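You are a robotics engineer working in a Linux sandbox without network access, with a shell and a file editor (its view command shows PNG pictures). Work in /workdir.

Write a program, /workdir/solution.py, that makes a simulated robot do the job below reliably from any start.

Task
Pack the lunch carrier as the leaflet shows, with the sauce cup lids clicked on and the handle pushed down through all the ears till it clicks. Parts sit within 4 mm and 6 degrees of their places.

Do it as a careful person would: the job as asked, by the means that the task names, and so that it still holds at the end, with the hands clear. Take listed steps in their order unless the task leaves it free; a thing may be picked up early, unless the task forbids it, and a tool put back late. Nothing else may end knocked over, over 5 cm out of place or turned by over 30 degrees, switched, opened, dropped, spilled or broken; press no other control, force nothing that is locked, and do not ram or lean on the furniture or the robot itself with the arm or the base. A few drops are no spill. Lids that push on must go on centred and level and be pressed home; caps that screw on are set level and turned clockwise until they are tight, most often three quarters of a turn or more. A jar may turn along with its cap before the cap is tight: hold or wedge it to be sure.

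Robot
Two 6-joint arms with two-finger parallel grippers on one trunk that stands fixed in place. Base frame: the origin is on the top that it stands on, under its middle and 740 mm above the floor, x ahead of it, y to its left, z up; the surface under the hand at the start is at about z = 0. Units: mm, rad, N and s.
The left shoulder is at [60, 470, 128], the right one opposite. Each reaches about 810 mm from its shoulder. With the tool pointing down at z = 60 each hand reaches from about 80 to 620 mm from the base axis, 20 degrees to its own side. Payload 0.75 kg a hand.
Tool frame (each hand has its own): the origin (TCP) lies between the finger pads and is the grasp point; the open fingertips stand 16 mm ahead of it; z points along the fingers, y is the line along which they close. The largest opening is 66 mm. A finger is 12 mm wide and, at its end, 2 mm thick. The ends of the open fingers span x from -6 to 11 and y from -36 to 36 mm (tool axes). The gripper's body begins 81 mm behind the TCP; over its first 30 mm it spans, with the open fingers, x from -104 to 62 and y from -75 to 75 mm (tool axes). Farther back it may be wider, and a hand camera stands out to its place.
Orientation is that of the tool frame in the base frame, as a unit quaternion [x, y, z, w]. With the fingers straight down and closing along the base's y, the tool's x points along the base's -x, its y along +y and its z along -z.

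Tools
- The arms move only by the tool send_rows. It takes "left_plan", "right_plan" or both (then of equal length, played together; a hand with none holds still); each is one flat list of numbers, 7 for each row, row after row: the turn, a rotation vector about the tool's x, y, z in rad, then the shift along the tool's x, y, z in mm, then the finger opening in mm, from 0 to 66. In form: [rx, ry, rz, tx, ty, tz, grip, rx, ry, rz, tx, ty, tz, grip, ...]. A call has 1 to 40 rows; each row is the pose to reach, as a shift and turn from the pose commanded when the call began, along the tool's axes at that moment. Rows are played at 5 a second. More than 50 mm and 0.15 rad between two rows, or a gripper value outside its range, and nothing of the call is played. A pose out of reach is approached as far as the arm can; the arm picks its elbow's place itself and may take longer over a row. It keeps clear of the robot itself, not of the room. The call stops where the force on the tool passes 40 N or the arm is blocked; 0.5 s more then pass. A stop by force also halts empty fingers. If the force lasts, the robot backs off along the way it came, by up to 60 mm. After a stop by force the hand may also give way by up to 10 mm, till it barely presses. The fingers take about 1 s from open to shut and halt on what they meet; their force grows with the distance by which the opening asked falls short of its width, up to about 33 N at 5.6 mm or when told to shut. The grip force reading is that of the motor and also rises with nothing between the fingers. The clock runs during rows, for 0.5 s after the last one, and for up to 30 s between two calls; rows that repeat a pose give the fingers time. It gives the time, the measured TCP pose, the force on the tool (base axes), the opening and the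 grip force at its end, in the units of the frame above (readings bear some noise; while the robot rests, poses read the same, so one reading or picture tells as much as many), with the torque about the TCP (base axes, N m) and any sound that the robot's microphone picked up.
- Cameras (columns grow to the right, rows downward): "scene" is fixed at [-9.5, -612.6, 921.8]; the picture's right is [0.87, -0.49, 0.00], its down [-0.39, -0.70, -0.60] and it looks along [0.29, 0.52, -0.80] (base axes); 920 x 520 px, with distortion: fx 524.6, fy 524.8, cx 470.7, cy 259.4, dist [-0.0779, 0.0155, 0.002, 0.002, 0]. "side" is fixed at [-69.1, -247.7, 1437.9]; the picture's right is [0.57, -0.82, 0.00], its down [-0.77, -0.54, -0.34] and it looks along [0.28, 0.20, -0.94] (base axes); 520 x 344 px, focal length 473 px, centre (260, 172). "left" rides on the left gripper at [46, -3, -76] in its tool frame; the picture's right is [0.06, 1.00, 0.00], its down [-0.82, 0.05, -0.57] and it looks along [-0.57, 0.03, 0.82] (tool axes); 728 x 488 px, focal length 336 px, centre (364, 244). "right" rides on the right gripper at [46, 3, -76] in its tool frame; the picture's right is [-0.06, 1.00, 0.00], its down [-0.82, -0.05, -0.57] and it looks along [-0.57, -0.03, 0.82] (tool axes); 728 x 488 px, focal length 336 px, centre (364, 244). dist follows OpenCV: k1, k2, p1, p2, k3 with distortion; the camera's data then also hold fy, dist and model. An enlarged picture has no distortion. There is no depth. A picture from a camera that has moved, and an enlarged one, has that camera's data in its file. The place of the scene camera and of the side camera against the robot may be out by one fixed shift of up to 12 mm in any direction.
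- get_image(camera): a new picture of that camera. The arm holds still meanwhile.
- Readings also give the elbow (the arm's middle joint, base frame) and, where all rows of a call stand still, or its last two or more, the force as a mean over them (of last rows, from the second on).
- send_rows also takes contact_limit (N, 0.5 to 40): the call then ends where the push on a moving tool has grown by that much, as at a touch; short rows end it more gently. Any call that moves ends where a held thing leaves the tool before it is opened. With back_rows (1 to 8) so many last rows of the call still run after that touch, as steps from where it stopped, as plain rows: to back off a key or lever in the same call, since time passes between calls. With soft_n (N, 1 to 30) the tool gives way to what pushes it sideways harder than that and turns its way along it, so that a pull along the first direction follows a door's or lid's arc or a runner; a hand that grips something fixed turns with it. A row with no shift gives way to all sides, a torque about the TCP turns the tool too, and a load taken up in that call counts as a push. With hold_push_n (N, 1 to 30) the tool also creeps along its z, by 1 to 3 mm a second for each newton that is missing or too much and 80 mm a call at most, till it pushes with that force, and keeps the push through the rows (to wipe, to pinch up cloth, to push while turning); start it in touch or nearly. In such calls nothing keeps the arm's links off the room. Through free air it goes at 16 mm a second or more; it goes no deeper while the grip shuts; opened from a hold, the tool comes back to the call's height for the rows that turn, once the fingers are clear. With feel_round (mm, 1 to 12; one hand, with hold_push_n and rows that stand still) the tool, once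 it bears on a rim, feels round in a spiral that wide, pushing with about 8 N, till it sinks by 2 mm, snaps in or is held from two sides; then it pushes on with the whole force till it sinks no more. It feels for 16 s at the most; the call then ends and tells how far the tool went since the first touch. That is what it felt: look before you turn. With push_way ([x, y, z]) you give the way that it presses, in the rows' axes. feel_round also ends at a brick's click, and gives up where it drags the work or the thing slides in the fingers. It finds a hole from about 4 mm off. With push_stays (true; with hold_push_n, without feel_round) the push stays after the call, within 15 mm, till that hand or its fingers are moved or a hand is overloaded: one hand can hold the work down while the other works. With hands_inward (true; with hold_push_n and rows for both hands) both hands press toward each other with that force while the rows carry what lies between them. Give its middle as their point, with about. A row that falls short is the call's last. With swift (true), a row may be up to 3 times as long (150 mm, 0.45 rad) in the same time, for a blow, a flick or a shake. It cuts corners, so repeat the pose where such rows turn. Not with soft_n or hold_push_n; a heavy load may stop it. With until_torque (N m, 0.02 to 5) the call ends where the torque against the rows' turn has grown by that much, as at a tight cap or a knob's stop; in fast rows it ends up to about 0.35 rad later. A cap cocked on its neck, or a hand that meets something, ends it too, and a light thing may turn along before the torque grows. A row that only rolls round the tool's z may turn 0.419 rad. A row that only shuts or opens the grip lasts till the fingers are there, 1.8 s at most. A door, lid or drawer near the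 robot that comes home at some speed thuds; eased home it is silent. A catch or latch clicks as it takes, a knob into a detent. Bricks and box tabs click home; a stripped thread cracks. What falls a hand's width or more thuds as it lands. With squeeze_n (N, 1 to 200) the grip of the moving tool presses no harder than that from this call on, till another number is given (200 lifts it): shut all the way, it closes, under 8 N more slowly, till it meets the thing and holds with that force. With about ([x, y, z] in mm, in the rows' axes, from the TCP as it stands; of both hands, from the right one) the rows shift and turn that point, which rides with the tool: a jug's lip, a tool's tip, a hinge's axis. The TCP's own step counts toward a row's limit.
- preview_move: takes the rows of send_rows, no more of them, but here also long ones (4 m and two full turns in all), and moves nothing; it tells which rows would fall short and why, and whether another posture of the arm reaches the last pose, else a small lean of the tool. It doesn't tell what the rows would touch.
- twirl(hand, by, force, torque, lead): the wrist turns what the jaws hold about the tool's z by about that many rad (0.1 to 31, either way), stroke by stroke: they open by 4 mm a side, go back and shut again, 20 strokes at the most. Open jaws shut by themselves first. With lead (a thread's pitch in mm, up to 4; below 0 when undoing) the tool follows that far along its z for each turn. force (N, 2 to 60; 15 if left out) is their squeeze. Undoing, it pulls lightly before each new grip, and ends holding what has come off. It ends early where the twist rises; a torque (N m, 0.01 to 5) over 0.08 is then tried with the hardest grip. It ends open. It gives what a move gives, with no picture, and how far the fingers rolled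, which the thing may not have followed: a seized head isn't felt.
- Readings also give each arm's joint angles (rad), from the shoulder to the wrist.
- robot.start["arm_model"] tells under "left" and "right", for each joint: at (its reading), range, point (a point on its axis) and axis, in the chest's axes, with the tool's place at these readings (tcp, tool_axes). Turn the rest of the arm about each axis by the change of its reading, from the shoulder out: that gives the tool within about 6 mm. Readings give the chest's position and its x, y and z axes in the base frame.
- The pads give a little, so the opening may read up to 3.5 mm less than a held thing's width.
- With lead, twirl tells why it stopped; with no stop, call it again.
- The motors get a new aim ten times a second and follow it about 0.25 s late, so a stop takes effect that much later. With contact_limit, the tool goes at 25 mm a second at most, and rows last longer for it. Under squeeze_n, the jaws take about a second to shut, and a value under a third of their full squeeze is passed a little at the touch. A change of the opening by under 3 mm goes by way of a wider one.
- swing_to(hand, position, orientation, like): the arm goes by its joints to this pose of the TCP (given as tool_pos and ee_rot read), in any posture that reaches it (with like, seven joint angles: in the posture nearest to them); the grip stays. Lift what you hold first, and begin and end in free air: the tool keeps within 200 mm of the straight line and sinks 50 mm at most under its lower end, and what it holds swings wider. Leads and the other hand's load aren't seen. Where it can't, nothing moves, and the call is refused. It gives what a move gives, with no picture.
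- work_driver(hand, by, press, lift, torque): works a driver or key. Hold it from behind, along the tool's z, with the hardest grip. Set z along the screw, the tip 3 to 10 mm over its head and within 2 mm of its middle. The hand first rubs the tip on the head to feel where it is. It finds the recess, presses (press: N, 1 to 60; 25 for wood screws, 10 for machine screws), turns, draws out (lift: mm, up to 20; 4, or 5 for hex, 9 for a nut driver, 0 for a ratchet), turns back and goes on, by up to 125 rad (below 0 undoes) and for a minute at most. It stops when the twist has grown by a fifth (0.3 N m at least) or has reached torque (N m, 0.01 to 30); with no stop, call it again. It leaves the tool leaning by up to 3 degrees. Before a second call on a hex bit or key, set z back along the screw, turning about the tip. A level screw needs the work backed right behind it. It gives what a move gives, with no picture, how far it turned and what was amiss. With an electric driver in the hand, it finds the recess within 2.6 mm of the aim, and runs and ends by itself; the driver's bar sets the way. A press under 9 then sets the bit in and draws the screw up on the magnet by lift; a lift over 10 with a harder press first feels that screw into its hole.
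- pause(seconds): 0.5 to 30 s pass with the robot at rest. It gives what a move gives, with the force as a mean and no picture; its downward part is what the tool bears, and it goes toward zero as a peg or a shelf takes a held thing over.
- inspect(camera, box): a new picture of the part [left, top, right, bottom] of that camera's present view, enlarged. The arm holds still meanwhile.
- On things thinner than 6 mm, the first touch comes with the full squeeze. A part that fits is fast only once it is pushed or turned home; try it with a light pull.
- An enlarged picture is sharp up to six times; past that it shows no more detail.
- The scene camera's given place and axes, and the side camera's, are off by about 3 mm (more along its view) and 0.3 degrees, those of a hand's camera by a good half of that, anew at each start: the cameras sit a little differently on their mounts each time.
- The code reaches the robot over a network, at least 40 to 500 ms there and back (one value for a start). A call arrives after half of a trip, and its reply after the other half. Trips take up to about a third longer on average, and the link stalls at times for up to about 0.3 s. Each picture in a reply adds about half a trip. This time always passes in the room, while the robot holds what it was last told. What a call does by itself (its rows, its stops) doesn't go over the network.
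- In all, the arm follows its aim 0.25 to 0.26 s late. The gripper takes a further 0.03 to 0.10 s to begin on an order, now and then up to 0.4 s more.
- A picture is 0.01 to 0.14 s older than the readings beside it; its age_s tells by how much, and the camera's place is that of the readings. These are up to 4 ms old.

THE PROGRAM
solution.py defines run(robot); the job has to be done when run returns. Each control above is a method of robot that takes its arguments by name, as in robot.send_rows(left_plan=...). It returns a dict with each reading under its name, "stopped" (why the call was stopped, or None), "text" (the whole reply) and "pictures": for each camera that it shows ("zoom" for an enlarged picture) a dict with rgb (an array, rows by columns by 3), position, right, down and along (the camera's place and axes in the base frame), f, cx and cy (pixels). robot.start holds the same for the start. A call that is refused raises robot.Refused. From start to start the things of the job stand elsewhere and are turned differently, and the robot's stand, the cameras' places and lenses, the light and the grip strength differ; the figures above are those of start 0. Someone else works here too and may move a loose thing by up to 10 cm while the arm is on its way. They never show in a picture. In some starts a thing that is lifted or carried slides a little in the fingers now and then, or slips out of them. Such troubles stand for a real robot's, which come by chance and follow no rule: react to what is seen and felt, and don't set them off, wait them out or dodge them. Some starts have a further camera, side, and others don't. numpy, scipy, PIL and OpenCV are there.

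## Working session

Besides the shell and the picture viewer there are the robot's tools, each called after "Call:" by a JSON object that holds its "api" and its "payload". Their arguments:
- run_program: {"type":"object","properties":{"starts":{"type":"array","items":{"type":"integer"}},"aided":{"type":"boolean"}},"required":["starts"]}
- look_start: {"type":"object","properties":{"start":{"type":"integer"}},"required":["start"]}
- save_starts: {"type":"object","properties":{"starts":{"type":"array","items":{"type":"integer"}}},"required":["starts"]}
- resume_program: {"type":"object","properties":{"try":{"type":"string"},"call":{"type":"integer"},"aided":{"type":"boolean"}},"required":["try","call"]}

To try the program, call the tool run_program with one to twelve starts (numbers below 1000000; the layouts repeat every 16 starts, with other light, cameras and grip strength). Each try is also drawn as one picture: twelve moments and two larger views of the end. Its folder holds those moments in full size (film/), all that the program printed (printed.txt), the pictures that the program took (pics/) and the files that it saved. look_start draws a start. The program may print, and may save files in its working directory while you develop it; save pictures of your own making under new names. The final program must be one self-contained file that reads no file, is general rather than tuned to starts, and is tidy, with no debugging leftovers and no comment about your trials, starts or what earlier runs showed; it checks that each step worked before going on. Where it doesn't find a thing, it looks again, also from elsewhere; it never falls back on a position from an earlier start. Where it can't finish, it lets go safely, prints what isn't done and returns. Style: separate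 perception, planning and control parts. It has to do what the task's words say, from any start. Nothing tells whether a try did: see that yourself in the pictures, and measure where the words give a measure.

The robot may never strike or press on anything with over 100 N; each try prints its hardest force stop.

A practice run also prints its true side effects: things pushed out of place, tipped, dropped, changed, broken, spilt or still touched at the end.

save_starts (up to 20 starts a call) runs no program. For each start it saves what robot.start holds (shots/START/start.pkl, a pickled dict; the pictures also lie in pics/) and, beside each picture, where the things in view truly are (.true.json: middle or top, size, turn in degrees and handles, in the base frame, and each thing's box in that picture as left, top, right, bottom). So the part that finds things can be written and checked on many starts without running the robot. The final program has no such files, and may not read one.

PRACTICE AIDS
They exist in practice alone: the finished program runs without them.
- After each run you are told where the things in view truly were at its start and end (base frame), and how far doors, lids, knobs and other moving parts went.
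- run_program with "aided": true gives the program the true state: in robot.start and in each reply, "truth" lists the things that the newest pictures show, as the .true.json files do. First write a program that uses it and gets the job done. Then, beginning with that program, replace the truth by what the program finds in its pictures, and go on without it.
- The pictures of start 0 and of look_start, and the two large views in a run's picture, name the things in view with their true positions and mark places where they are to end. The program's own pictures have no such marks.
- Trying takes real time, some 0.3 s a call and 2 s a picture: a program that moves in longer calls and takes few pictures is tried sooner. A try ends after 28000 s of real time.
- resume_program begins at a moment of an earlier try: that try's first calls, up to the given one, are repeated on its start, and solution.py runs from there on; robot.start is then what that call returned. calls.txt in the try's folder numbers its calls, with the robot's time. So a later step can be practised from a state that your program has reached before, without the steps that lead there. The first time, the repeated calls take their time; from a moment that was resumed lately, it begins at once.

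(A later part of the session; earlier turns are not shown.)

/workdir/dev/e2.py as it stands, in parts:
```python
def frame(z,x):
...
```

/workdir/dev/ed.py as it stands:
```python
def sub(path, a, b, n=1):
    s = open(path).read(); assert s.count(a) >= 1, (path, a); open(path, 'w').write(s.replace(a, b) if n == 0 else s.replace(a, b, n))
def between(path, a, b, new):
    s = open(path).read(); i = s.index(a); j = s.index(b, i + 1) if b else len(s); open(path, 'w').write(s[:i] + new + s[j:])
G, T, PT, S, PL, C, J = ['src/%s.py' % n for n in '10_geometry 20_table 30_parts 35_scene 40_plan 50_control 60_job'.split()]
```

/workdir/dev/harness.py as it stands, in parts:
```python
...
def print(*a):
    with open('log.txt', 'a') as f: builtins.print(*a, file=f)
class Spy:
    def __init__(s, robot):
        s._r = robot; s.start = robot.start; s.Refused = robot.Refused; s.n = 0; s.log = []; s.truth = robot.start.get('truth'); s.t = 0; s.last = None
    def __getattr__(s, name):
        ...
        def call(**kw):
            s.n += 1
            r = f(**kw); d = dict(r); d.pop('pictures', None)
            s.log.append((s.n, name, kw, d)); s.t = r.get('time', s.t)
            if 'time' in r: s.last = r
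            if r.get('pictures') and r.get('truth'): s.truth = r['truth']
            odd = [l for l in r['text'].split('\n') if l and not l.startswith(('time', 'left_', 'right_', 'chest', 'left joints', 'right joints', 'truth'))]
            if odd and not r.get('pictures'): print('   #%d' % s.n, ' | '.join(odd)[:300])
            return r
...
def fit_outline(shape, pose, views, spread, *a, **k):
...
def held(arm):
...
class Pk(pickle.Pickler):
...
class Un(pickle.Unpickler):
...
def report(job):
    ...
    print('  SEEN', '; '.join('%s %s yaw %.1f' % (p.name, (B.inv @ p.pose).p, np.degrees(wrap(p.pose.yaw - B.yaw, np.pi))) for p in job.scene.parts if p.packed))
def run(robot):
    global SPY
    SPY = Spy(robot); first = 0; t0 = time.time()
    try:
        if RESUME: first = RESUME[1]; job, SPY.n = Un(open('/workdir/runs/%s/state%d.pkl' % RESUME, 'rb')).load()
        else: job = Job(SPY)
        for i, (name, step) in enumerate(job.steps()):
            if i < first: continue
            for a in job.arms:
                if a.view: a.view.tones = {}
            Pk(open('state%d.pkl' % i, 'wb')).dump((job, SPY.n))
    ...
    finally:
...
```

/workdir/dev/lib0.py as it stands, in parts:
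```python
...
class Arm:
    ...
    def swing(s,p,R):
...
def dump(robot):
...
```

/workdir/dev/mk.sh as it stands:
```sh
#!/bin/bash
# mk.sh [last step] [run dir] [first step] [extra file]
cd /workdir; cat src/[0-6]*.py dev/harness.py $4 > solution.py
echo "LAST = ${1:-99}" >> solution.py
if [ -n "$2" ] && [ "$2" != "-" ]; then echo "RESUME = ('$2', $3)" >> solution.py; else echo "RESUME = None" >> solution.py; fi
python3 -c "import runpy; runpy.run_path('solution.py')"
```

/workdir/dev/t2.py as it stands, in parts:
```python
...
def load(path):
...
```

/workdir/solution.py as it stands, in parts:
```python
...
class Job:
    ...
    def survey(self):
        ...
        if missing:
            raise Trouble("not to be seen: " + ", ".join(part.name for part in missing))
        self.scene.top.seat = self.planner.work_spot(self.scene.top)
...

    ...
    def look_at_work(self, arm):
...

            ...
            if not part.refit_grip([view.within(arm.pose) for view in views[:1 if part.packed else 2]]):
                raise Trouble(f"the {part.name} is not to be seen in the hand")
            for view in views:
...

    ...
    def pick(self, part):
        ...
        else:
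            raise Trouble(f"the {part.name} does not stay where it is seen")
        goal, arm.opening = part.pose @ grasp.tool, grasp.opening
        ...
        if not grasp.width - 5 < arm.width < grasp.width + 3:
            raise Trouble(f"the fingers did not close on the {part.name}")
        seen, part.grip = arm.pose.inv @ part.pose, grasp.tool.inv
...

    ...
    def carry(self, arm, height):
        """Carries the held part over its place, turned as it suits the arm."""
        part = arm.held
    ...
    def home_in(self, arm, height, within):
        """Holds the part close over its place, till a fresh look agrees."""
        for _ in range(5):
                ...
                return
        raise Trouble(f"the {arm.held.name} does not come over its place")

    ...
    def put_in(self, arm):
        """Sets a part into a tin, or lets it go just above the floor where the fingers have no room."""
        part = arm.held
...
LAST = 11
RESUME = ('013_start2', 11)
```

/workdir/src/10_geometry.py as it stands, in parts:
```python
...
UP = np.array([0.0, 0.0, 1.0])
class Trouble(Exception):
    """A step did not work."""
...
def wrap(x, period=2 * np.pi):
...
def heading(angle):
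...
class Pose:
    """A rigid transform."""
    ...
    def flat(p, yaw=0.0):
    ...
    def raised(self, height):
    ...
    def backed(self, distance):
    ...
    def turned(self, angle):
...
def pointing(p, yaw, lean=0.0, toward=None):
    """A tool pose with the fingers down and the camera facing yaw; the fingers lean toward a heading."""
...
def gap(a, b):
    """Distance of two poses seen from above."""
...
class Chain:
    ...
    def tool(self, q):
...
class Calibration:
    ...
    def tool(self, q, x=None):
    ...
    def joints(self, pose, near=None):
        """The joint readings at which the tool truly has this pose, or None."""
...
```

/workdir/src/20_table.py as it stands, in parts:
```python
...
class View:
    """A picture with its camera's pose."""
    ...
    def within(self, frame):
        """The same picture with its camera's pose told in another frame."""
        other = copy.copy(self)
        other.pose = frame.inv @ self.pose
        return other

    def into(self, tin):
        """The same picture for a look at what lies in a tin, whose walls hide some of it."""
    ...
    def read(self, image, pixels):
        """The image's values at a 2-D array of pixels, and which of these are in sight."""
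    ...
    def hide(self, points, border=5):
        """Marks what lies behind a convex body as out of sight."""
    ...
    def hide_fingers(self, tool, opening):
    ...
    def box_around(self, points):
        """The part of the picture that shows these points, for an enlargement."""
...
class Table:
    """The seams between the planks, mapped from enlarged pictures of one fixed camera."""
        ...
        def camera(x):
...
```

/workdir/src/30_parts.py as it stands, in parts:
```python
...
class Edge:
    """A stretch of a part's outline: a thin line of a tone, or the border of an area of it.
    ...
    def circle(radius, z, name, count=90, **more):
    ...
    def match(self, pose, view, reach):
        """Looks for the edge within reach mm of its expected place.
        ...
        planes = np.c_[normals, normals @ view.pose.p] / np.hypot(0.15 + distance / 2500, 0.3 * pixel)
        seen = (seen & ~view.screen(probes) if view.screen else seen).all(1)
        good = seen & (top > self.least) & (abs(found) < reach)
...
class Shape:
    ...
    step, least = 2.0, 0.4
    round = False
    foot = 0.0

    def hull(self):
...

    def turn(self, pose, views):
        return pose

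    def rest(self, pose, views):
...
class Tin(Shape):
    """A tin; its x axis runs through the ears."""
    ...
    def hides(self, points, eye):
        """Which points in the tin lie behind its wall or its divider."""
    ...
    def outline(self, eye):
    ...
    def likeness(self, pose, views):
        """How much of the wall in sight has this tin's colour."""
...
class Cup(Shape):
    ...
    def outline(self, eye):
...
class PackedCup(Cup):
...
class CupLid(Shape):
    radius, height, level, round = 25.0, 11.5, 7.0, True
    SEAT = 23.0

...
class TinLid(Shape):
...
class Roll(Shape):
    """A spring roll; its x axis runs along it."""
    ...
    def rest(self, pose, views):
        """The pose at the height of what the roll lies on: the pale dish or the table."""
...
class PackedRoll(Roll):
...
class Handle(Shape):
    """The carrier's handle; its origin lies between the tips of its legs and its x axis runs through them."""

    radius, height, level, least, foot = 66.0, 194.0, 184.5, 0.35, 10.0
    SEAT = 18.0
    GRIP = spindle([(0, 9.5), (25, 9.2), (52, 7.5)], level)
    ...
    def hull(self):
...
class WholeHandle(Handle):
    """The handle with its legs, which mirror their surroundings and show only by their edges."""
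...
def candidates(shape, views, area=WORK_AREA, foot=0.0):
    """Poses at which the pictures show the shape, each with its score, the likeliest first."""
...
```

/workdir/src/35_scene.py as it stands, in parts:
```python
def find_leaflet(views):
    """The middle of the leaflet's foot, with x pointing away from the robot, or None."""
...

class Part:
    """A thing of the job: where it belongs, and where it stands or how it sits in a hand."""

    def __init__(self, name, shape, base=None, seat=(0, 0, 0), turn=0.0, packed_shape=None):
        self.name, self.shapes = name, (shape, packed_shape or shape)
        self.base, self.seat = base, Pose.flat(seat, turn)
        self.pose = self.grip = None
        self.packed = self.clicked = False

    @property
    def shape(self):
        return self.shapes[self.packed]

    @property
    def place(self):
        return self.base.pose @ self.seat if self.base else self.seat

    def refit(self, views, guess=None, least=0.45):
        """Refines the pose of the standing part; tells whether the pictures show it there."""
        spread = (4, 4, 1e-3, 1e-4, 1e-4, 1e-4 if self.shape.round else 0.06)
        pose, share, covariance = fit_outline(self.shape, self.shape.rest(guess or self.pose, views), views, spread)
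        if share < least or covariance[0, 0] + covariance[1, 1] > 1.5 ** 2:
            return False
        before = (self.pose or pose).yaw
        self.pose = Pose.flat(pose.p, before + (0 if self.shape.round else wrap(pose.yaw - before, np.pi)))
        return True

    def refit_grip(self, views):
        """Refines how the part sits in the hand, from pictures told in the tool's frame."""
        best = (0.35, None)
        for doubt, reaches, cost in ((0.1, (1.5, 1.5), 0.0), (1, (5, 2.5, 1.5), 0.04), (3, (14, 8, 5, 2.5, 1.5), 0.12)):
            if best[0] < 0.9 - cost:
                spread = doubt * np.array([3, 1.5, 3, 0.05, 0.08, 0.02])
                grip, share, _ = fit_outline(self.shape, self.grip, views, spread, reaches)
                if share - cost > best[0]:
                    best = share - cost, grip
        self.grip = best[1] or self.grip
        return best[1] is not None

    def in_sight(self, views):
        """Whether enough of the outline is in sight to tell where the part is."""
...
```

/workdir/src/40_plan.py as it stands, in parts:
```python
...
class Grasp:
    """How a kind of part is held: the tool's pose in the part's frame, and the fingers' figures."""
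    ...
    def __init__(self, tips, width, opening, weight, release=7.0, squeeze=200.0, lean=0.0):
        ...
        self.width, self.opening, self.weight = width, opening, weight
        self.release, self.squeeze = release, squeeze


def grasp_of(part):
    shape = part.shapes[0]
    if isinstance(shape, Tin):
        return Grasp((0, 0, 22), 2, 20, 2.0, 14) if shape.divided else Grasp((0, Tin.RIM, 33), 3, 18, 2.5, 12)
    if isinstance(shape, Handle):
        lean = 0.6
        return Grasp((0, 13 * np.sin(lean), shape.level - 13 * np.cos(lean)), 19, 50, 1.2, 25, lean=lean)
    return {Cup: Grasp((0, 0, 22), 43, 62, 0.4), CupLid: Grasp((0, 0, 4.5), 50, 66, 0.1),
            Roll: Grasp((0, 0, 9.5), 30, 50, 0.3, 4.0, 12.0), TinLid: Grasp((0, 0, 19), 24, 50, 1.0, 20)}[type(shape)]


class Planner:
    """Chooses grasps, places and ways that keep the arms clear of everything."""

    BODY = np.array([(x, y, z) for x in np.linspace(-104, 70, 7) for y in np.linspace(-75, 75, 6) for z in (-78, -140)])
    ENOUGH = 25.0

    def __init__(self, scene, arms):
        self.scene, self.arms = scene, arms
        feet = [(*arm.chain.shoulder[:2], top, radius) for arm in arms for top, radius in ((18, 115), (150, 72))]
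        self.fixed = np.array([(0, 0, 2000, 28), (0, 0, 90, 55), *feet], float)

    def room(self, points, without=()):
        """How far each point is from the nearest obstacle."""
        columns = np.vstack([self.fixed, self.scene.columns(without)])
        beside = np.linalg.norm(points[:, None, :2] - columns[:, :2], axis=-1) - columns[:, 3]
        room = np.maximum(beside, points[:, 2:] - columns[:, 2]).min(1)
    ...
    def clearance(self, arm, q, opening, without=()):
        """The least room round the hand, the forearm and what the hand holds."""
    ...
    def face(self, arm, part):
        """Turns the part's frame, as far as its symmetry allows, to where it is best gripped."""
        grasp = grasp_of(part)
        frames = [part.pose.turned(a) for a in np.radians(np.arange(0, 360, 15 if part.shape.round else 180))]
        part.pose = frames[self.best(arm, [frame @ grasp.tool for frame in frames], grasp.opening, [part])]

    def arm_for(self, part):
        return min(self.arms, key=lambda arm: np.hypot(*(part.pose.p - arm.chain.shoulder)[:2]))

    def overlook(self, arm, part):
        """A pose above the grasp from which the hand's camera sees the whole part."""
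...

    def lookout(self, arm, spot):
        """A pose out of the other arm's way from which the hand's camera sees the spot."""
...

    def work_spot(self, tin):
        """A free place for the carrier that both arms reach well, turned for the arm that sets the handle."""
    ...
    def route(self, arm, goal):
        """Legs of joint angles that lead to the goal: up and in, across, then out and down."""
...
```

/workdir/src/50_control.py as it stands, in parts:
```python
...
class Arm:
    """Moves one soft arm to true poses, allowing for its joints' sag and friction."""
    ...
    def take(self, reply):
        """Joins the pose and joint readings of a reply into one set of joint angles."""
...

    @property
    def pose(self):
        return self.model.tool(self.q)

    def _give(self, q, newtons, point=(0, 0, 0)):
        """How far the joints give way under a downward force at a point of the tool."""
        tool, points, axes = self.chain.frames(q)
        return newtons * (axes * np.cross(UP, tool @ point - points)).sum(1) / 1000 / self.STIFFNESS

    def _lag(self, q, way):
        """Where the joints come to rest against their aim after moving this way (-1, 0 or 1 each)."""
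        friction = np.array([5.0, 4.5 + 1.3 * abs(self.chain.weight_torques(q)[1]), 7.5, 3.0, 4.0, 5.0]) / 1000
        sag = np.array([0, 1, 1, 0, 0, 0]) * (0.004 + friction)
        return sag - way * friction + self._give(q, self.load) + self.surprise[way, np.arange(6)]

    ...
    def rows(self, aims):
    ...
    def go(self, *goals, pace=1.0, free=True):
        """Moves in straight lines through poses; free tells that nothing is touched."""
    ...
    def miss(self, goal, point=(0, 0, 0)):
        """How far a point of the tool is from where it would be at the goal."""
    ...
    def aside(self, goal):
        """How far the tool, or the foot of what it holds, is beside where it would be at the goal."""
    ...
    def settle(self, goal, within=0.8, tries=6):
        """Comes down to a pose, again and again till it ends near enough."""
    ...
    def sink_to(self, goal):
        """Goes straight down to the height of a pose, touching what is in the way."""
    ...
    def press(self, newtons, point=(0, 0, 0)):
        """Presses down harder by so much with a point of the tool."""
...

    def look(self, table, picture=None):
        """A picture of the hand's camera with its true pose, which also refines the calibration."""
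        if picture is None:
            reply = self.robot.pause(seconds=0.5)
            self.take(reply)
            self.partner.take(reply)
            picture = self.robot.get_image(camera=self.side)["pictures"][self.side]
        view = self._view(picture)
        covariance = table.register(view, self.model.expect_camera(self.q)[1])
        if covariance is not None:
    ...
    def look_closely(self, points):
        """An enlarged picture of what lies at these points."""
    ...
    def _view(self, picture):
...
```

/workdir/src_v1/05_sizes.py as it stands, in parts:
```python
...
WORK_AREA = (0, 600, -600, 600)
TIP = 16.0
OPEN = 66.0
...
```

```bash
cd /workdir && tail -32 runs/012_start5/log.txt | grep -E 'STEP|go|grip' | head; cat > src/60_job.py <<'E'
# ======================================================================================
# The job
# ======================================================================================

class Job:
    """Packs the carrier part by part, and repeats what did not work."""

    MOST_TROUBLES = 14

    def __init__(self, robot):
        self.robot = robot
        self.arms = left, right = Arm(robot, "left"), Arm(robot, "right")
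        left.partner, right.partner = right, left
        self.scene = Scene()
        self.planner = Planner(self.scene, self.arms)
        self.whole_scene = View(robot.start["pictures"]["scene"])
        self.table = None
        self.troubles, self.troubled = 0, False

    def work(self):
        while self.scene.to_do() or self.troubled:
            self.advance()
        self.stand_clear()

    def advance(self):
        """Takes the next step."""
        try:
            if self.troubled:
                self.recover()
                self.troubled = False
            elif self.scene.missing():
                self.survey()
            else:
                self.pack(self.scene.to_do()[0])
        except (Trouble, self.robot.Refused) as trouble:
            self.troubles, self.troubled = self.troubles + 1, True
            if self.troubles > self.MOST_TROUBLES:
                raise
            print(f"Trying again: {trouble}")

    def recover(self):
        """Frees the hands, and looks at the carrier if a hand was near it."""
        for arm in self.arms:
            part = arm.held
            self.free_hand(arm)
            if self.scene.top.packed and gap(arm.pose, self.scene.top.pose) < 130:
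                self.look_over_work(arm, part if part and part.pose is None else None)

    def stand_clear(self):
        for action in (self.free_hand, self.stand_by):
            for arm in self.arms:
                try:
                    action(arm)
                except (Trouble, self.robot.Refused) as trouble:
                    print(f"The {arm.side} hand may not be clear: {trouble}")

    # Looking

    def scene_view(self, points):
        view = View(self.robot.inspect(camera="scene", box=self.whole_scene.box_around(points))["pictures"]["zoom"])
        if self.table:
            view.pose, view.wood = self.table.camera, self.table.wood
        return view

    def survey(self):
        """Looks over the whole table, each time from other places."""
        views = [self.scene_view([(x, y + side, 0) for x in (30, 600) for side in (-150, 150)])
                 for y in (-420, -140, 140, 420)]
        if self.table is None:
            self.table = Table(views)
            self.whole_scene.pose = self.table.camera
        views += [arm.look(self.table) for arm in self.arms]
        for poses in self.planner.survey_poses():
            follow({arm: self.planner.route(arm, pose) for arm, pose in zip(self.arms, poses)}, pace=1.5)
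            views += [arm.look(self.table) for arm in self.arms]
        self.scene.survey(views)
        if self.scene.missing():
            raise Trouble("not to be seen: " + ", ".join(part.name for part in self.scene.missing()))

    def look_at_work(self, arm):
        """Pictures of the carrier from the working hand and from the other one.

        They tell how a held part sits in the hand, and are given with that part blanked out."""
        part, top = arm.held, self.scene.top
        around = self.scene.work_level @ np.vstack([Edge.circle(85, z, "", 12).points for z in (10, 65)])
        if part:
            around = np.vstack([around, arm.pose @ part.grip @ (1.15 * part.shape.hull())])
        views = [arm.look(self.table), arm.partner.look_closely(around)]
        views[1].hide_fingers(arm.pose, arm.width)
        if part:
            telling = views[1:] if part is self.scene.handle else views
            if not part.refit_grip([view.within(arm.pose) for view in part.sight(telling)]) and part.tries < 2:
                raise Trouble(f"the {part.name} is not to be seen in the hand")
            for view in views:
                view.hide(arm.pose @ part.grip @ part.shape.hull())
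        return views

    def look_over_work(self, arm, lost=None):
        """Looks straight into the carrier, where a lost part may have fallen too."""
        self.travel(arm, self.planner.over_work(arm))
        views = self.look_at_work(arm)
        self.scene.follow_carrier(views)
        self.scene.check_level(views)
        if lost:
            self.scene.search_carrier(lost, views)

    def measure_handle(self, arm):
        """Has the other hand look at the held handle and the carrier from three sides."""
        handle, views = arm.held, []
        around = np.vstack([arm.pose @ handle.grip @ (1.1 * handle.shape.hull()), self.scene.lid.pose @ self.scene.lid.shape.hull()])
        for pose in self.planner.side_lookouts(arm.partner):
            self.travel(arm.partner, pose)
            arm.partner.look(self.table)
            views.append(arm.partner.look_closely(np.vstack([around, around - 15 * UP])))
            views[-1].hide_fingers(arm.pose, arm.width)
        handle.find_legs([view.within(arm.pose) for view in views])
        self.scene.follow_carrier(views)

    # Moving

    def travel(self, arm, goal):
        follow({arm: self.planner.route(arm, goal)}, pace=0.9 if arm.held else 1.7)

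    def stand_by(self, arm):
        """Takes the hand out of the way, to where it watches the work."""
        lookout = self.planner.lookout(arm)
        if self.table and np.linalg.norm(arm.miss(lookout, (-100, 0, 0))) > 30:
            self.travel(arm, lookout)
            arm.look(self.table)

    def take_hold(self, part):
        """Closes the nearer hand on the part, and gives that arm."""
        arm, grasp = self.planner.arm_for(part), grasp_of(part)
        self.stand_by(arm.partner)
        depth = part.shape.height - (grasp.tool @ (0, 0, TIP))[2]
        for _ in range(4):
            self.planner.face(arm, part)
            before = part.pose
            self.travel(arm, self.planner.overlook(arm, part))
            views = [arm.look(self.table)]
            self.scene.find(part, views)
            if gap(before, part.pose) < 10 and abs(wrap(before.yaw - part.pose.yaw)) < 0.2:
                arm.go((part.pose @ grasp.tool).backed(depth + 25), pace=1.7)
                views.append(arm.look(self.table))
                if part.refit(views[1:], least=0.3) and part.refit(views, least=0.3):
                    break
        else:
            raise Trouble(f"the {part.name} does not stay where it is seen")
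        goal, arm.opening = part.pose @ grasp.tool, grasp.opening
        arm.settle(goal.backed(depth + 5), 2.0)
        arm.go(goal)
        for _ in range(3):
            if 1.5 < abs(arm.miss(goal)[2]) < 6:
                arm.go(goal.backed(9), goal)
        if arm.miss(goal)[2] >= 6:
            raise Trouble(f"the fingers do not get round the {part.name}")
        arm.grip(0.0, grasp.squeeze)
        if not grasp.fits(arm.width):
            raise Trouble(f"the fingers did not close on the {part.name}")
        seen, part.grip = arm.pose.inv @ part.pose, grasp.tool.inv
        part.grip.p[::2] = seen.p[::2]
        arm.held, arm.load, arm.heard, part.arm = part, grasp.weight, "", arm
        return arm

    def carry(self, arm, height):
        """Carries the held part over its place, turned as it suits the arm."""
        arm.go(arm.pose.raised(75 if arm.held is self.scene.handle else 45))
        self.planner.turn_seat(arm, height)
        self.travel(arm, arm.goal.raised(height))

    def bring(self, arm, height):
        """Carries the held part over its place, and makes sure that all is ready for it."""
        part = arm.held
        self.carry(arm, height)
        views = self.look_at_work(arm)
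        if part.base:
            self.scene.follow_carrier(views)
        else:
            self.scene.refresh([arm.partner.look(self.table), views[0]])
        if self.scene.to_do()[0] is not part or not part.base and not self.planner.is_free(part.place):
            raise Trouble(f"the place of the {part.name} is not ready")
        part.packed = True

    def home_in(self, arm, height, within):
        """Holds the part close over its place, till a fresh look agrees."""
        for slack in (0.4, 0.6, 1.0, 1.5):
            arm.settle(arm.goal.raised(height), within)
            self.look_at_work(arm)
            if arm.aside(arm.goal) < within + slack:
                return
        raise Trouble(f"the {arm.held.name} does not come over its place")

    def press_home(self, arm, most):
        """Presses the held part down, no harder than it takes to click."""
        part, pressed = arm.held, 0
        while not arm.heard_click and pressed < most:
            arm.press(4, part.grip.p)
            pressed += 4
        part.clicked = arm.heard_click
        if pressed:
            arm.press(-pressed, part.grip.p)

    def let_go(self, arm):
        part, pose = arm.held, arm.pose @ arm.held.grip
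        level = part.place if part.packed else part.pose
        part.pose, part.grip, arm.held = Pose.flat(np.r_[pose.p[:2], level.p[2]], pose.yaw), None, None
        arm.withdraw(arm.width + grasp_of(part).release)

    def free_hand(self, arm):
        """Sets down what the hand still holds, and takes the fingers out of the way."""
        part = arm.held
        if part and (arm.heard_slip or not grasp_of(part).fits(arm.width)):
            part.grip = arm.held = None
            if not part.packed:
                part.pose = None
        if arm.held:
            if not part.packed:
                self.travel(arm, (part.pose @ part.grip.inv).raised(60))
                arm.settle((part.pose @ part.grip.inv).raised(45), 2.0)
            arm.sink_to((part.place if part.packed else part.pose) @ part.grip.inv)
            self.let_go(arm)
        elif arm.opening < OPEN or self.planner.clearance(arm, arm.q, OPEN) < 10:
            arm.withdraw(max(arm.opening, arm.width + 6))

    # The steps

    def pack(self, part):
        if part is self.scene.tins[0]:
            part.seat = self.planner.work_spot(part)
        arm = self.take_hold(part)
        part.tries += 1
        ways = {Cup: self.put_in, Roll: self.put_in, CupLid: self.click_on, Handle: self.push_in}
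        ways.get(type(part.shapes[0]), self.stack)(arm)
        self.let_go(arm)
        if part is self.scene.handle:
            self.scene.check_handle(self.look_at_work(arm)[1:])
        else:
            self.look_over_work(arm)

    def stack(self, arm):
        part = arm.held
        if not part.packed:
            self.bring(arm, 35 if part is self.scene.lid else 60)
        self.home_in(arm, 10, 1.0 if part.base else 4.0)
        arm.sink_to(arm.goal.raised(-3))

    def put_in(self, arm):
        """Sets a part into a tin, or lets it go just above the floor where the fingers have no room."""
        part = arm.held
        if not part.packed:
            self.bring(arm, 65)
            arm.settle(arm.goal.raised(48), 2.0)
        tips = (part.base.pose.inv @ arm.goal @ (0, 0, TIP))[2]
        height = 0.0 if part.shape.round else Tin.DIVIDER - 7 - tips
        self.home_in(arm, height + 9, 1.1)
        arm.sink_to(arm.goal.raised(height))

    def click_on(self, arm):
        """Presses a lid on its cup; then shifts both to the cup's place if they have strayed."""
        lid = arm.held
        if not lid.packed:
            self.bring(arm, 55)
        for attempt in range(4):
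            if lid.clicked:
                break
            if attempt:
                arm.go(arm.goal.raised(55))
                self.scene.follow_carrier(self.look_at_work(arm))
            arm.settle(arm.goal.raised(26), 2.0)
            self.home_in(arm, 12, 0.8)
            arm.sink_to(arm.goal.raised(-1))
            self.press_home(arm, 12 + 4 * attempt)
        if not lid.clicked:
            raise Trouble(f"the {lid.name} does not click")
        for _ in range(3):
            if arm.aside(arm.goal) > 1.4:
                arm.settle(arm.goal.raised(7), 0.9)
                arm.sink_to(arm.goal)

    def push_in(self, arm):
        """Leads the handle's legs down through the ears, tin by tin, till they click."""
        handle, tins = arm.held, self.scene.tins
        ears = [tin.pose.p[2] + Tin.EAR - handle.place.p[2] for tin in reversed(tins)]
        if handle.packed:
            arm.go(arm.goal.raised(ears[0] + 28))
        else:
            self.carry(arm, ears[0] + 28)
        self.measure_handle(arm)
        self.home_in(arm, ears[0] + 18, 1.2)
        for ear in ears:
            self.thread(arm, ear)
            handle.packed = True
        arm.go(arm.goal, free=False)
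        self.press_home(arm, 28)
        if not handle.clicked:
            raise Trouble(f"the {handle.name} does not click")

    def thread(self, arm, height):
        """Gets the handle's tips into the pair of ears at this height above its place."""
        for attempt, shift in enumerate((0, 0, 1, -1, 2, -2)):
            if attempt:
                arm.go(arm.pose.raised(8))
                if attempt % 2:
                    self.measure_handle(arm)
            goal = arm.held.place @ Pose((shift, 0, height)) @ arm.held.grip.inv
            arm.settle(goal.raised(4), 0.9 if attempt or not arm.held.packed else 2.5)
            arm.sink_to(goal.raised(-10))
            if arm.miss(goal)[2] < -6:
                return
        raise Trouble("the handle does not go through the ears")


def run(robot):
    job = Job(robot)
    try:
        job.work()
    except Exception as trouble:
        job.stand_clear()
        print(f"Stopped: {trouble}. Not done: " + ", ".join(part.name for part in job.scene.to_do()) + ".")
    for part in job.scene.doubtful():
        print(f"The {part.name} may not sit right.")
E
python3 - <<'E'
exec(open('dev/ed.py').read())
between(S, "class Part:", None, '''class Part:
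    """A thing of the job: where it belongs, and where it stands or how it sits in a hand.

    It is packed from when it enters the carrier, even if it is still held."""

    def __init__(self, name, shape, base=None, seat=(0, 0, 0), turn=0.0, packed_shape=None, tin=None):
        self.name, self.shapes = name, (shape, packed_shape or shape)
        self.base, self.seat, self.tin = base, Pose.flat(seat, turn), tin
        self.pose = self.grip = self.arm = self.cover = None
        self.packed = self.clicked = self.askew = False
        self.tries = 0

    @property
    def shape(self):
        return self.shapes[self.packed]

    @property
    def place(self):
        """Where it belongs; a lid that has clicked takes its cup along to the cup's place."""
        if self.base is None:
            return self.seat
        return (self.base.place if self.clicked and self.tin else self.base.pose) @ self.seat

    def sits(self, slack):
        """Whether it is in its place; a slack of 1 allows as much as the task does."""
        if self.cover and self.cover.clicked:
            return True
        if not self.packed or self.grip or self.askew or self.shape.clicks and not self.clicked:
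            return False
        turn = 0.0 if self.shape.round else abs(wrap(self.pose.yaw - self.place.yaw, np.pi))
        return not self.base or gap(self.pose, self.place) < 4 * slack and np.degrees(turn) < (6 if self.tin else 3) * slack

    @property
    def done(self):
        given_up = self.tries >= 5 and self.packed and not self.grip and self.clicked == self.shape.clicks
        return given_up or self.sits(0.7 if self.tries < 3 else 0.9)

    def sight(self, views):
        return [view.into(self.tin) for view in views] if self.packed and self.tin else views

    def in_sight(self, views):
        """Whether enough of the outline is in sight to tell where the part is."""
        return sum(edge.match(self.pose, view, 3.0)[1] for view in self.sight(views)
                   for edge in self.shape.outline(self.pose.inv @ view.pose.p)) > 32

    def refit(self, views, guess=None, least=0.45):
        """Refines the pose of the standing part; tells whether the pictures show it there."""
        spread = (4, 4, 1e-3, 1e-4, 1e-4, 1e-4 if self.shape.round else 0.06)
        guess = self.shape.rest(guess or self.pose, views)
        pose, share, covariance = fit_outline(self.shape, guess, self.sight(views), spread)
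        if share < least or covariance[0, 0] + covariance[1, 1] > 1.5 ** 2:
            return False
        before = (self.pose or pose).yaw
        self.pose = Pose.flat(pose.p, before + (0 if self.shape.round else wrap(pose.yaw - before, np.pi)))
        return True

    def refit_grip(self, views):
        """Refines how the part sits in the hand, from pictures told in the tool's frame."""
        best = (0.35, None)
        for doubt, reaches, cost in ((0.1, (1.5, 1.5), 0.0), (1, (5, 2.5, 1.5), 0.04), (3, (14, 8, 5, 2.5, 1.5), 0.12)):
            if best[0] < 0.9 - cost:
                spread = doubt * np.array([3, 1.5, 3, 0.05, 0.08, 0.02])
                grip, share, _ = fit_outline(self.shape, self.grip, views, spread, reaches)
                if share - cost > best[0]:
                    best = share - cost, grip
        self.grip = best[1] or self.grip
        return best[1] is not None

    def find_legs(self, views):
        """Finds how the whole handle sits in the hand, from pictures told in the tool's frame."""
        top, whole = self.shapes
        grip = fit_outline(top, self.grip, views, (4, 4, 4, 1e-3, 1e-3, 1e-3), (8, 4, 2))[0]
        grip, share, _ = fit_outline(whole, whole.swing(grip, views), views, (3, 3, 3, 0.03, 0.03, 0.03), (2.5, 1.5, 1))
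        if share < 0.45:
            raise Trouble("the legs of the handle are not to be seen")
        self.grip = grip


class Scene:
    """All the parts, as the leaflet arranges them, and what else stands on the table."""

    def __init__(self):
        on_top = UP * Tin.PITCH
        teal = Part("teal tin", Tin("teal"), seat=(220, 0, 0))
        cream = Part("cream tin", Tin("pale"), teal, on_top)
        yellow = Part("yellow tin", Tin("yellow", divided=False), cream, on_top)
        cups = [Part("sauce cup", Cup(), teal, (0, y, Tin.FLOOR), np.pi / 2, PackedCup(), teal) for y in (28.3, -28.3)]
        for cup in cups:
            cup.cover = Part("sauce cup lid", CupLid(), cup, UP * CupLid.SEAT, tin=teal)
        cup_lids = [cup.cover for cup in cups]
        rolls = [Part("spring roll", Roll(), cream, (0, y, Tin.FLOOR), 0.0, PackedRoll(), cream) for y in (24, -24)]
        self.lid = Part("tin lid", TinLid(), yellow, on_top)
        self.handle = Part("carrier handle", Handle(), yellow, UP * Handle.SEAT - 2 * on_top, 0.0, WholeHandle())
        self.tins = [teal, cream, yellow]
        self.in_order = [teal, *cups, *cup_lids, cream, *rolls, yellow, self.lid, self.handle]
        self.parts = [teal, yellow, cream, self.handle, self.lid, *cup_lids, *cups, *rolls]
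        self.leaflet = self.holder = None

    @property
    def top(self):
        """The highest tin of the carrier."""
        return self.tins[max(sum(tin.packed and not tin.grip for tin in self.tins) - 1, 0)]

    @property
    def crown(self):
        """The carrier's highest tin, or its lid once that is on."""
        return self.lid if self.lid.packed and not self.lid.grip else self.top

    @property
    def work_level(self):
        return self.top.pose if self.top.packed and not self.top.grip else self.top.seat

    def to_do(self):
        return [part for part in self.in_order[self.in_order.index(self.crown):] if not part.done]

    def doubtful(self):
        return [part for part in self.in_order if part.packed and not part.sits(1.0)]

    def missing(self):
        return [part for part in self.parts if part.pose is None]

    def columns(self, without=()):
        """Upright cylinders round all that stands on the table, as rows of x, y, top and radius."""
        bodies = [(part.pose, part.shape.columns()) for part in self.parts
                  if part.pose and not part.grip and part not in without]
        if self.holder:
            bodies.append((self.holder, np.array([[x, 0, 50, 42] for x in np.linspace(-60, 60, 5)])))
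        return np.vstack([np.zeros((0, 4))] + [np.c_[pose @ rows[:, :3], rows[:, 3]] for pose, rows in bodies])

    def search(self, part, views, area=WORK_AREA):
        """Looks for the part in an area, leaving out the places of other parts."""
        shape, views = part.shape, part.sight(views)
        others = self.columns([other for other in self.parts if other is part or part.packed and other.name != part.name])
        for _, pose in candidates(shape, views, area, part.pose.p[2] if part.packed else shape.foot):
            if (np.hypot(*(others[:, :2] - pose.p[:2]).T) < others[:, 3] + 8).any() and part is not self.handle:
                continue
            if part.pose is None and part in self.tins and shape.likeness(pose, views) < 0.12:
                continue
            pose = fit_outline(shape, pose, views, (5, 5, 0.1, 1e-4, 1e-4, 0.1), (8.0, 4.0))[0]
            if part.refit(views, shape.turn(pose, views)):
                return True
        return False

    def follow(self, part, views):
        """Finds the part again, at its place or as far off as somebody may have moved it."""
        (x, y), reach = part.pose.p[:2], 35 if part.packed and part.tin else 140
        return part.refit(views) or self.search(part, views, (x - reach, x + reach, y - reach, y + reach))

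    def find(self, part, views):
        """Like follow, but a part that is not seen counts as missing."""
        if not self.follow(part, views):
            if not any(other.base is part and other.packed for other in self.parts) and not part.clicked:
                part.pose, part.packed = None, False
            raise Trouble(f"the {part.name} is not to be seen")

    def refresh(self, views):
        for part in self.parts:
            if part.pose and not part.packed and not part.grip:
                self.follow(part, views)

    def survey(self, views):
        self.leaflet = self.leaflet or find_leaflet(views[4:])
        self.refresh(views)
        for part in self.missing():
            if self.search(part, views) and part is self.handle:
                self.holder = part.pose.raised(-part.pose.p[2])

    def follow_carrier(self, views):
        """Finds the carrier again, and what lies open in its highest tin."""
        crown = self.crown
        before = crown.pose
        self.find(crown, views)
        standing = [part for part in self.in_order if part.packed and not part.grip and part is not crown]
        if gap(before, crown.pose) < 3 or crown is self.tins[0]:
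            for part in standing:
                part.pose = crown.pose @ before.inv @ part.pose
        for part in standing:
            if part.tin is crown and part.cover not in standing and part.in_sight(views):
                self.find(part, views)
                if part.clicked:
                    part.base.pose = part.pose @ part.seat.inv

    def check_level(self, views):
        """Notes whether the highest tin or the lid rides on the rim below instead of sitting in it."""
        crown = self.crown
        pose = fit_outline(crown.shape, crown.pose, views, (3, 3, 3, 0.05, 0.05, 1e-3))[0]
        crown.askew = bool(crown.base) and pose.tilt > 0.025 and pose.p[2] > crown.pose.p[2] + 0.7

    def check_handle(self, views):
        """Notes whether the handle stands upright and at its full depth."""
        handle = self.handle
        pose, share, _ = fit_outline(handle.shape, handle.place, views, (2, 2, 3, 0.02, 0.02, 0.02), (2.5, 1.5))
        handle.pose = handle.place

    def search_carrier(self, part, views):
        """Looks for a lost part at its place."""
        part.pose, part.packed = part.place, True
        if part is self.handle or not self.follow(part, views) or gap(part.pose, part.place) > 35:
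            part.pose, part.packed = None, False

''')
sub(T, '''        other = copy.copy(self)
        other.screen = lambda points: tin.shape.hides(tin.pose.inv @ points, tin.pose.inv @ self.pose.p)
''', '''        other, camera = copy.copy(self), tin.pose.inv @ self.pose
        other.screen = lambda before_camera: tin.shape.hides(camera @ before_camera, camera.p)
''')
sub(PT, "view.screen(probes)", "view.screen(view.pose.inv @ probes)")
sub(PT, "    round = False\n", "    round = clicks = False\n")
sub(PT, "    radius, height, level, round = 25.0, 11.5, 7.0, True\n", "    radius, height, level, round, clicks = 25.0, 11.5, 7.0, True, True\n")
sub(PT, "    radius, height, level, least, foot = 66.0, 194.0, 184.5, 0.35, 10.0\n    SEAT = 18.0", "    radius, height, level, least, foot, clicks = 66.0, 194.0, 184.5, 0.35, 10.0, True\n    SEAT = 19.0")
sub(PT, '''    def turn(self, pose, views):
        """The pose swung''', '''    def swing(self, pose, views):
        """The pose swung''')

between(PL, "        self.release, self.squeeze = release, squeeze", "class Planner", '''        self.release, self.squeeze = release, squeeze

    def fits(self, width):
        """Whether fingers that halt at this width hold the part."""
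        return max(self.width - 6, 0.5) < width < self.width + 3


def grasp_of(part):
    shape, cramped = part.shapes[0], part.packed
    if isinstance(shape, Tin) and shape.divided:
        return Grasp((0, 0, 26), 2, 10, 2.0, 8) if cramped else Grasp((0, 0, 22), 2, 20, 2.0, 14)
    if isinstance(shape, Tin):
        return Grasp((0, Tin.RIM, 33), 3, 18, 2.5, 12)
    if isinstance(shape, Cup):
        return Grasp((0, 0, 22), 43, 52 if cramped else 62, 0.4, squeeze=CUP_SQUEEZE)
    if isinstance(shape, CupLid):
        return Grasp((0, 0, 4.5), 50, 58 if cramped else 66, 0.1)
    if isinstance(shape, Roll):
        return Grasp((0, 0, 18.5), 28, 34, 0.3, 4, 6) if cramped else Grasp((0, 0, 9.5), 30, 50, 0.3, 4, 12)
    if isinstance(shape, TinLid):
        return Grasp((0, 0, 19), 24, 50, 1.0, 20)
    lean = 0.6
    return Grasp((0, 13 * np.sin(lean), shape.level - 13 * np.cos(lean)), 18, 50, 1.2, 25, lean=lean)


CUP_SQUEEZE = 7


''')
sub(PL, '''    ENOUGH = 25.0
''', '''    ENOUGH = 25.0
    # Poses of the left hand, mirrored for the right: place, heading of the camera, lean and its heading.
    SURVEY = [((300, 330, 280), 90, 0, 0), ((340, 300, 290), 0, 12, 0), ((130, 240, 290), 0, 12, 90),
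              ((280, 165, 290), -90, 0, 0), ((380, 150, 290), -165, 22, -45)]
    SURVEY_SHIFTS = [(0, 0, 0), (30, 60, -35), (-25, 110, -20)]
''')
sub(PL, '''        self.scene, self.arms = scene, arms
''', '''        self.scene, self.arms, self.surveys = scene, arms, 0
''')
sub(PL, '''        grasp = grasp_of(part)
        frames =''', '''        if part.packed:
            return
        grasp = grasp_of(part)
        frames =''')
between(PL, "    def arm_for", "    def overlook", '''    def turn_seat(self, arm, height):
        """Turns the held part's place, as far as its symmetry allows, to where the arm reaches it best."""
        part = arm.held
        turns = np.radians(np.arange(0, 360, 30 if part is self.scene.lid else 180))
        poses = [part.place.turned(turn).raised(height) @ part.grip.inv for turn in turns]
        part.seat = part.seat.turned(turns[self.best(arm, poses, arm.width)])

    def arm_for(self, part):
        if part.packed:
            return part.arm
        return min(self.arms, key=lambda arm: np.hypot(*(part.pose.p - arm.chain.shoulder)[:2]))

    def survey_poses(self):
        """Poses for both hands from which they see the table, other ones at each call."""
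        shift = self.SURVEY_SHIFTS[self.surveys % len(self.SURVEY_SHIFTS)]
        self.surveys += 1
        return [[pointing(np.add(place, shift) * (1, arm.outward, 1), *np.radians(angles) * (arm.outward, 1, arm.outward))
                 for arm in self.arms] for place, *angles in self.SURVEY]

    def over_work(self, arm):
        """A pose from which the hand's camera sees into the carrier."""
        over = pointing(self.scene.work_level.p, arm.pose.yaw + np.pi) @ Pose((20, 0, 0))
        return next((pose for pose in map(over.raised, range(190, 90, -15)) if arm.model.joints(pose) is not None), arm.pose)

''')
between(PL, "    def lookout", "    def work_spot", '''    def lookout(self, arm):
        """A pose out of the other arm's way from which the hand's camera sees the work."""
        place = self.scene.work_level.p * (1, 1, 0.8) + (10, 345 * arm.outward, 255)
        return pointing(place, -arm.outward * np.pi / 2, 0.26)

    def side_lookouts(self, arm):
        """Poses from which the hand's camera sees the handle over the carrier; the last faces its broad side."""
        carrier = self.scene.tins[0].pose
        sides = carrier.yaw + np.pi / 2 * np.sign(arm.outward * np.cos(carrier.yaw)) + arm.outward * np.array([0.7, -0.45, 0.15])
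        return [pointing(carrier.p + 320 * heading(side) + 320 * UP, side + np.pi, 0.5) for side in sides]

    def is_free(self, spot):
        return self.room(spot.p[None] - 99 * UP)[0] > Tin.radius + 10

''')
sub(C, '''    def _give(self''', '''    @property
    def goal(self):
        """The pose at which the held part is in its place."""
        return self.held.place @ self.held.grip.inv

    @property
    def heard_click(self):
        return "snap" in self.heard or "click" in self.heard

    @property
    def heard_slip(self):
        return "left the tool" in self.heard

    def _give(self''')
sub(C, '''    def look(self, table, picture=None):
        """A picture of the hand's camera with its true pose, which also refines the calibration."""
        if picture is None:
            reply = self.robot.pause(seconds=0.5)
            self.take(reply)
            self.partner.take(reply)
            picture = self.robot.get_image(camera=self.side)["pictures"][self.side]
        view = self._view(picture)
''', '''    def withdraw(self, opening):
        """Opens the fingers that far and draws them back; they open fully in the next move."""
        self.load = 0.0
        self.grip(opening)
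        self.go(self.pose.backed(45))
        self.opening = OPEN

    def look(self, table):
        """A picture of the hand's camera with its true pose, which also refines the calibration."""
        reply = self.robot.pause(seconds=0.5)
        self.take(reply)
        self.partner.take(reply)
        view = self._view(self.robot.get_image(camera=self.side)["pictures"][self.side])
''')
H='dev/harness.py'
between(H, "def run(robot):", None, '''_advance = Job.advance; _run = run
class Enough(BaseException): pass
def advance(job):
    job.count = i = getattr(job, 'count', -1) + 1
    for a in job.arms:
        if a.view: a.view.tones = {}
    Pk(open('state%d.pkl' % SPY.n, 'wb')).dump((job, SPY.n))
    todo = job.scene.to_do(); k = job.scene.in_order.index(todo[0]) + 1 if todo else 0
    what = 'recover' if job.troubled else 'survey' if job.scene.missing() else '%d %s' % (k, todo[0].name)
    if k > LAST and what[0].isdigit(): raise Enough
    print('STEP %s after call %d t=%.0f cpu %.0f' % (what, SPY.n, SPY.t, time.process_time())); STEPS.append(what.split()[0][:3])
    _advance(job)
    if job.scene.top.pose: report(job)
Job.advance = advance; STEPS = []
def trouble_init(s, *a):
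    Exception.__init__(s, *a); print('   TROUBLE', a, [f.name for f in traceback.extract_stack()[-7:-1]])
Trouble.__init__ = trouble_init
_work = Job.work
def work(job):
    try: _work(job)
    except Exception: print(traceback.format_exc()); raise
Job.work = work
def run(robot):
    global SPY, Job
    SPY = Spy(robot); t0 = time.time()
    try:
        if RESUME:
            job, SPY.n = Un(open('/workdir/runs/%s/state%d.pkl' % RESUME, 'rb')).load()
            Job.__init__ = lambda s, r: s.__dict__.update(job.__dict__)
        _run(SPY)
    except Enough: pass
    finally:
        builtins.print(' '.join(STEPS), '| calls', SPY.n, 'real', int(time.time() - t0))
        pickle.dump(dict(log=SPY.log, views=VIEWS, fits=FITS, learn=LEARN), open('log.pkl', 'wb'))
import sys
''')
sub(H, '''builtins.print(*a, file=f)
''', '''builtins.print(*a, file=f)
    if str(a[0]).startswith(('Trying', 'Stopped', 'The ')): builtins.print(str(a[0])[:150])
''')
E
grep STEP runs/012_start5/log.txt; dev/mk.sh
```

```text
   go #70 miss [-0.1  0.6 -1.6]
   go #71 miss [0.3 0.4 0.6]
   grip #72 left width 42.8 force 32.6
   go #73 miss [-0.4 -0.2 -0.9]
    self.travel(arm, self.goal(arm).raised(height))
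    follow({arm: self.planner.route(arm, goal)}, pace=1.2 if arm.held else 1.7)
STEP 0 the look at the table after call 0 t=0 real 0 cpu 0
STEP 1 teal tin after call 35 t=56 real 91 cpu 13
STEP 2 sauce cup after call 60 t=92 real 144 cpu 13
```

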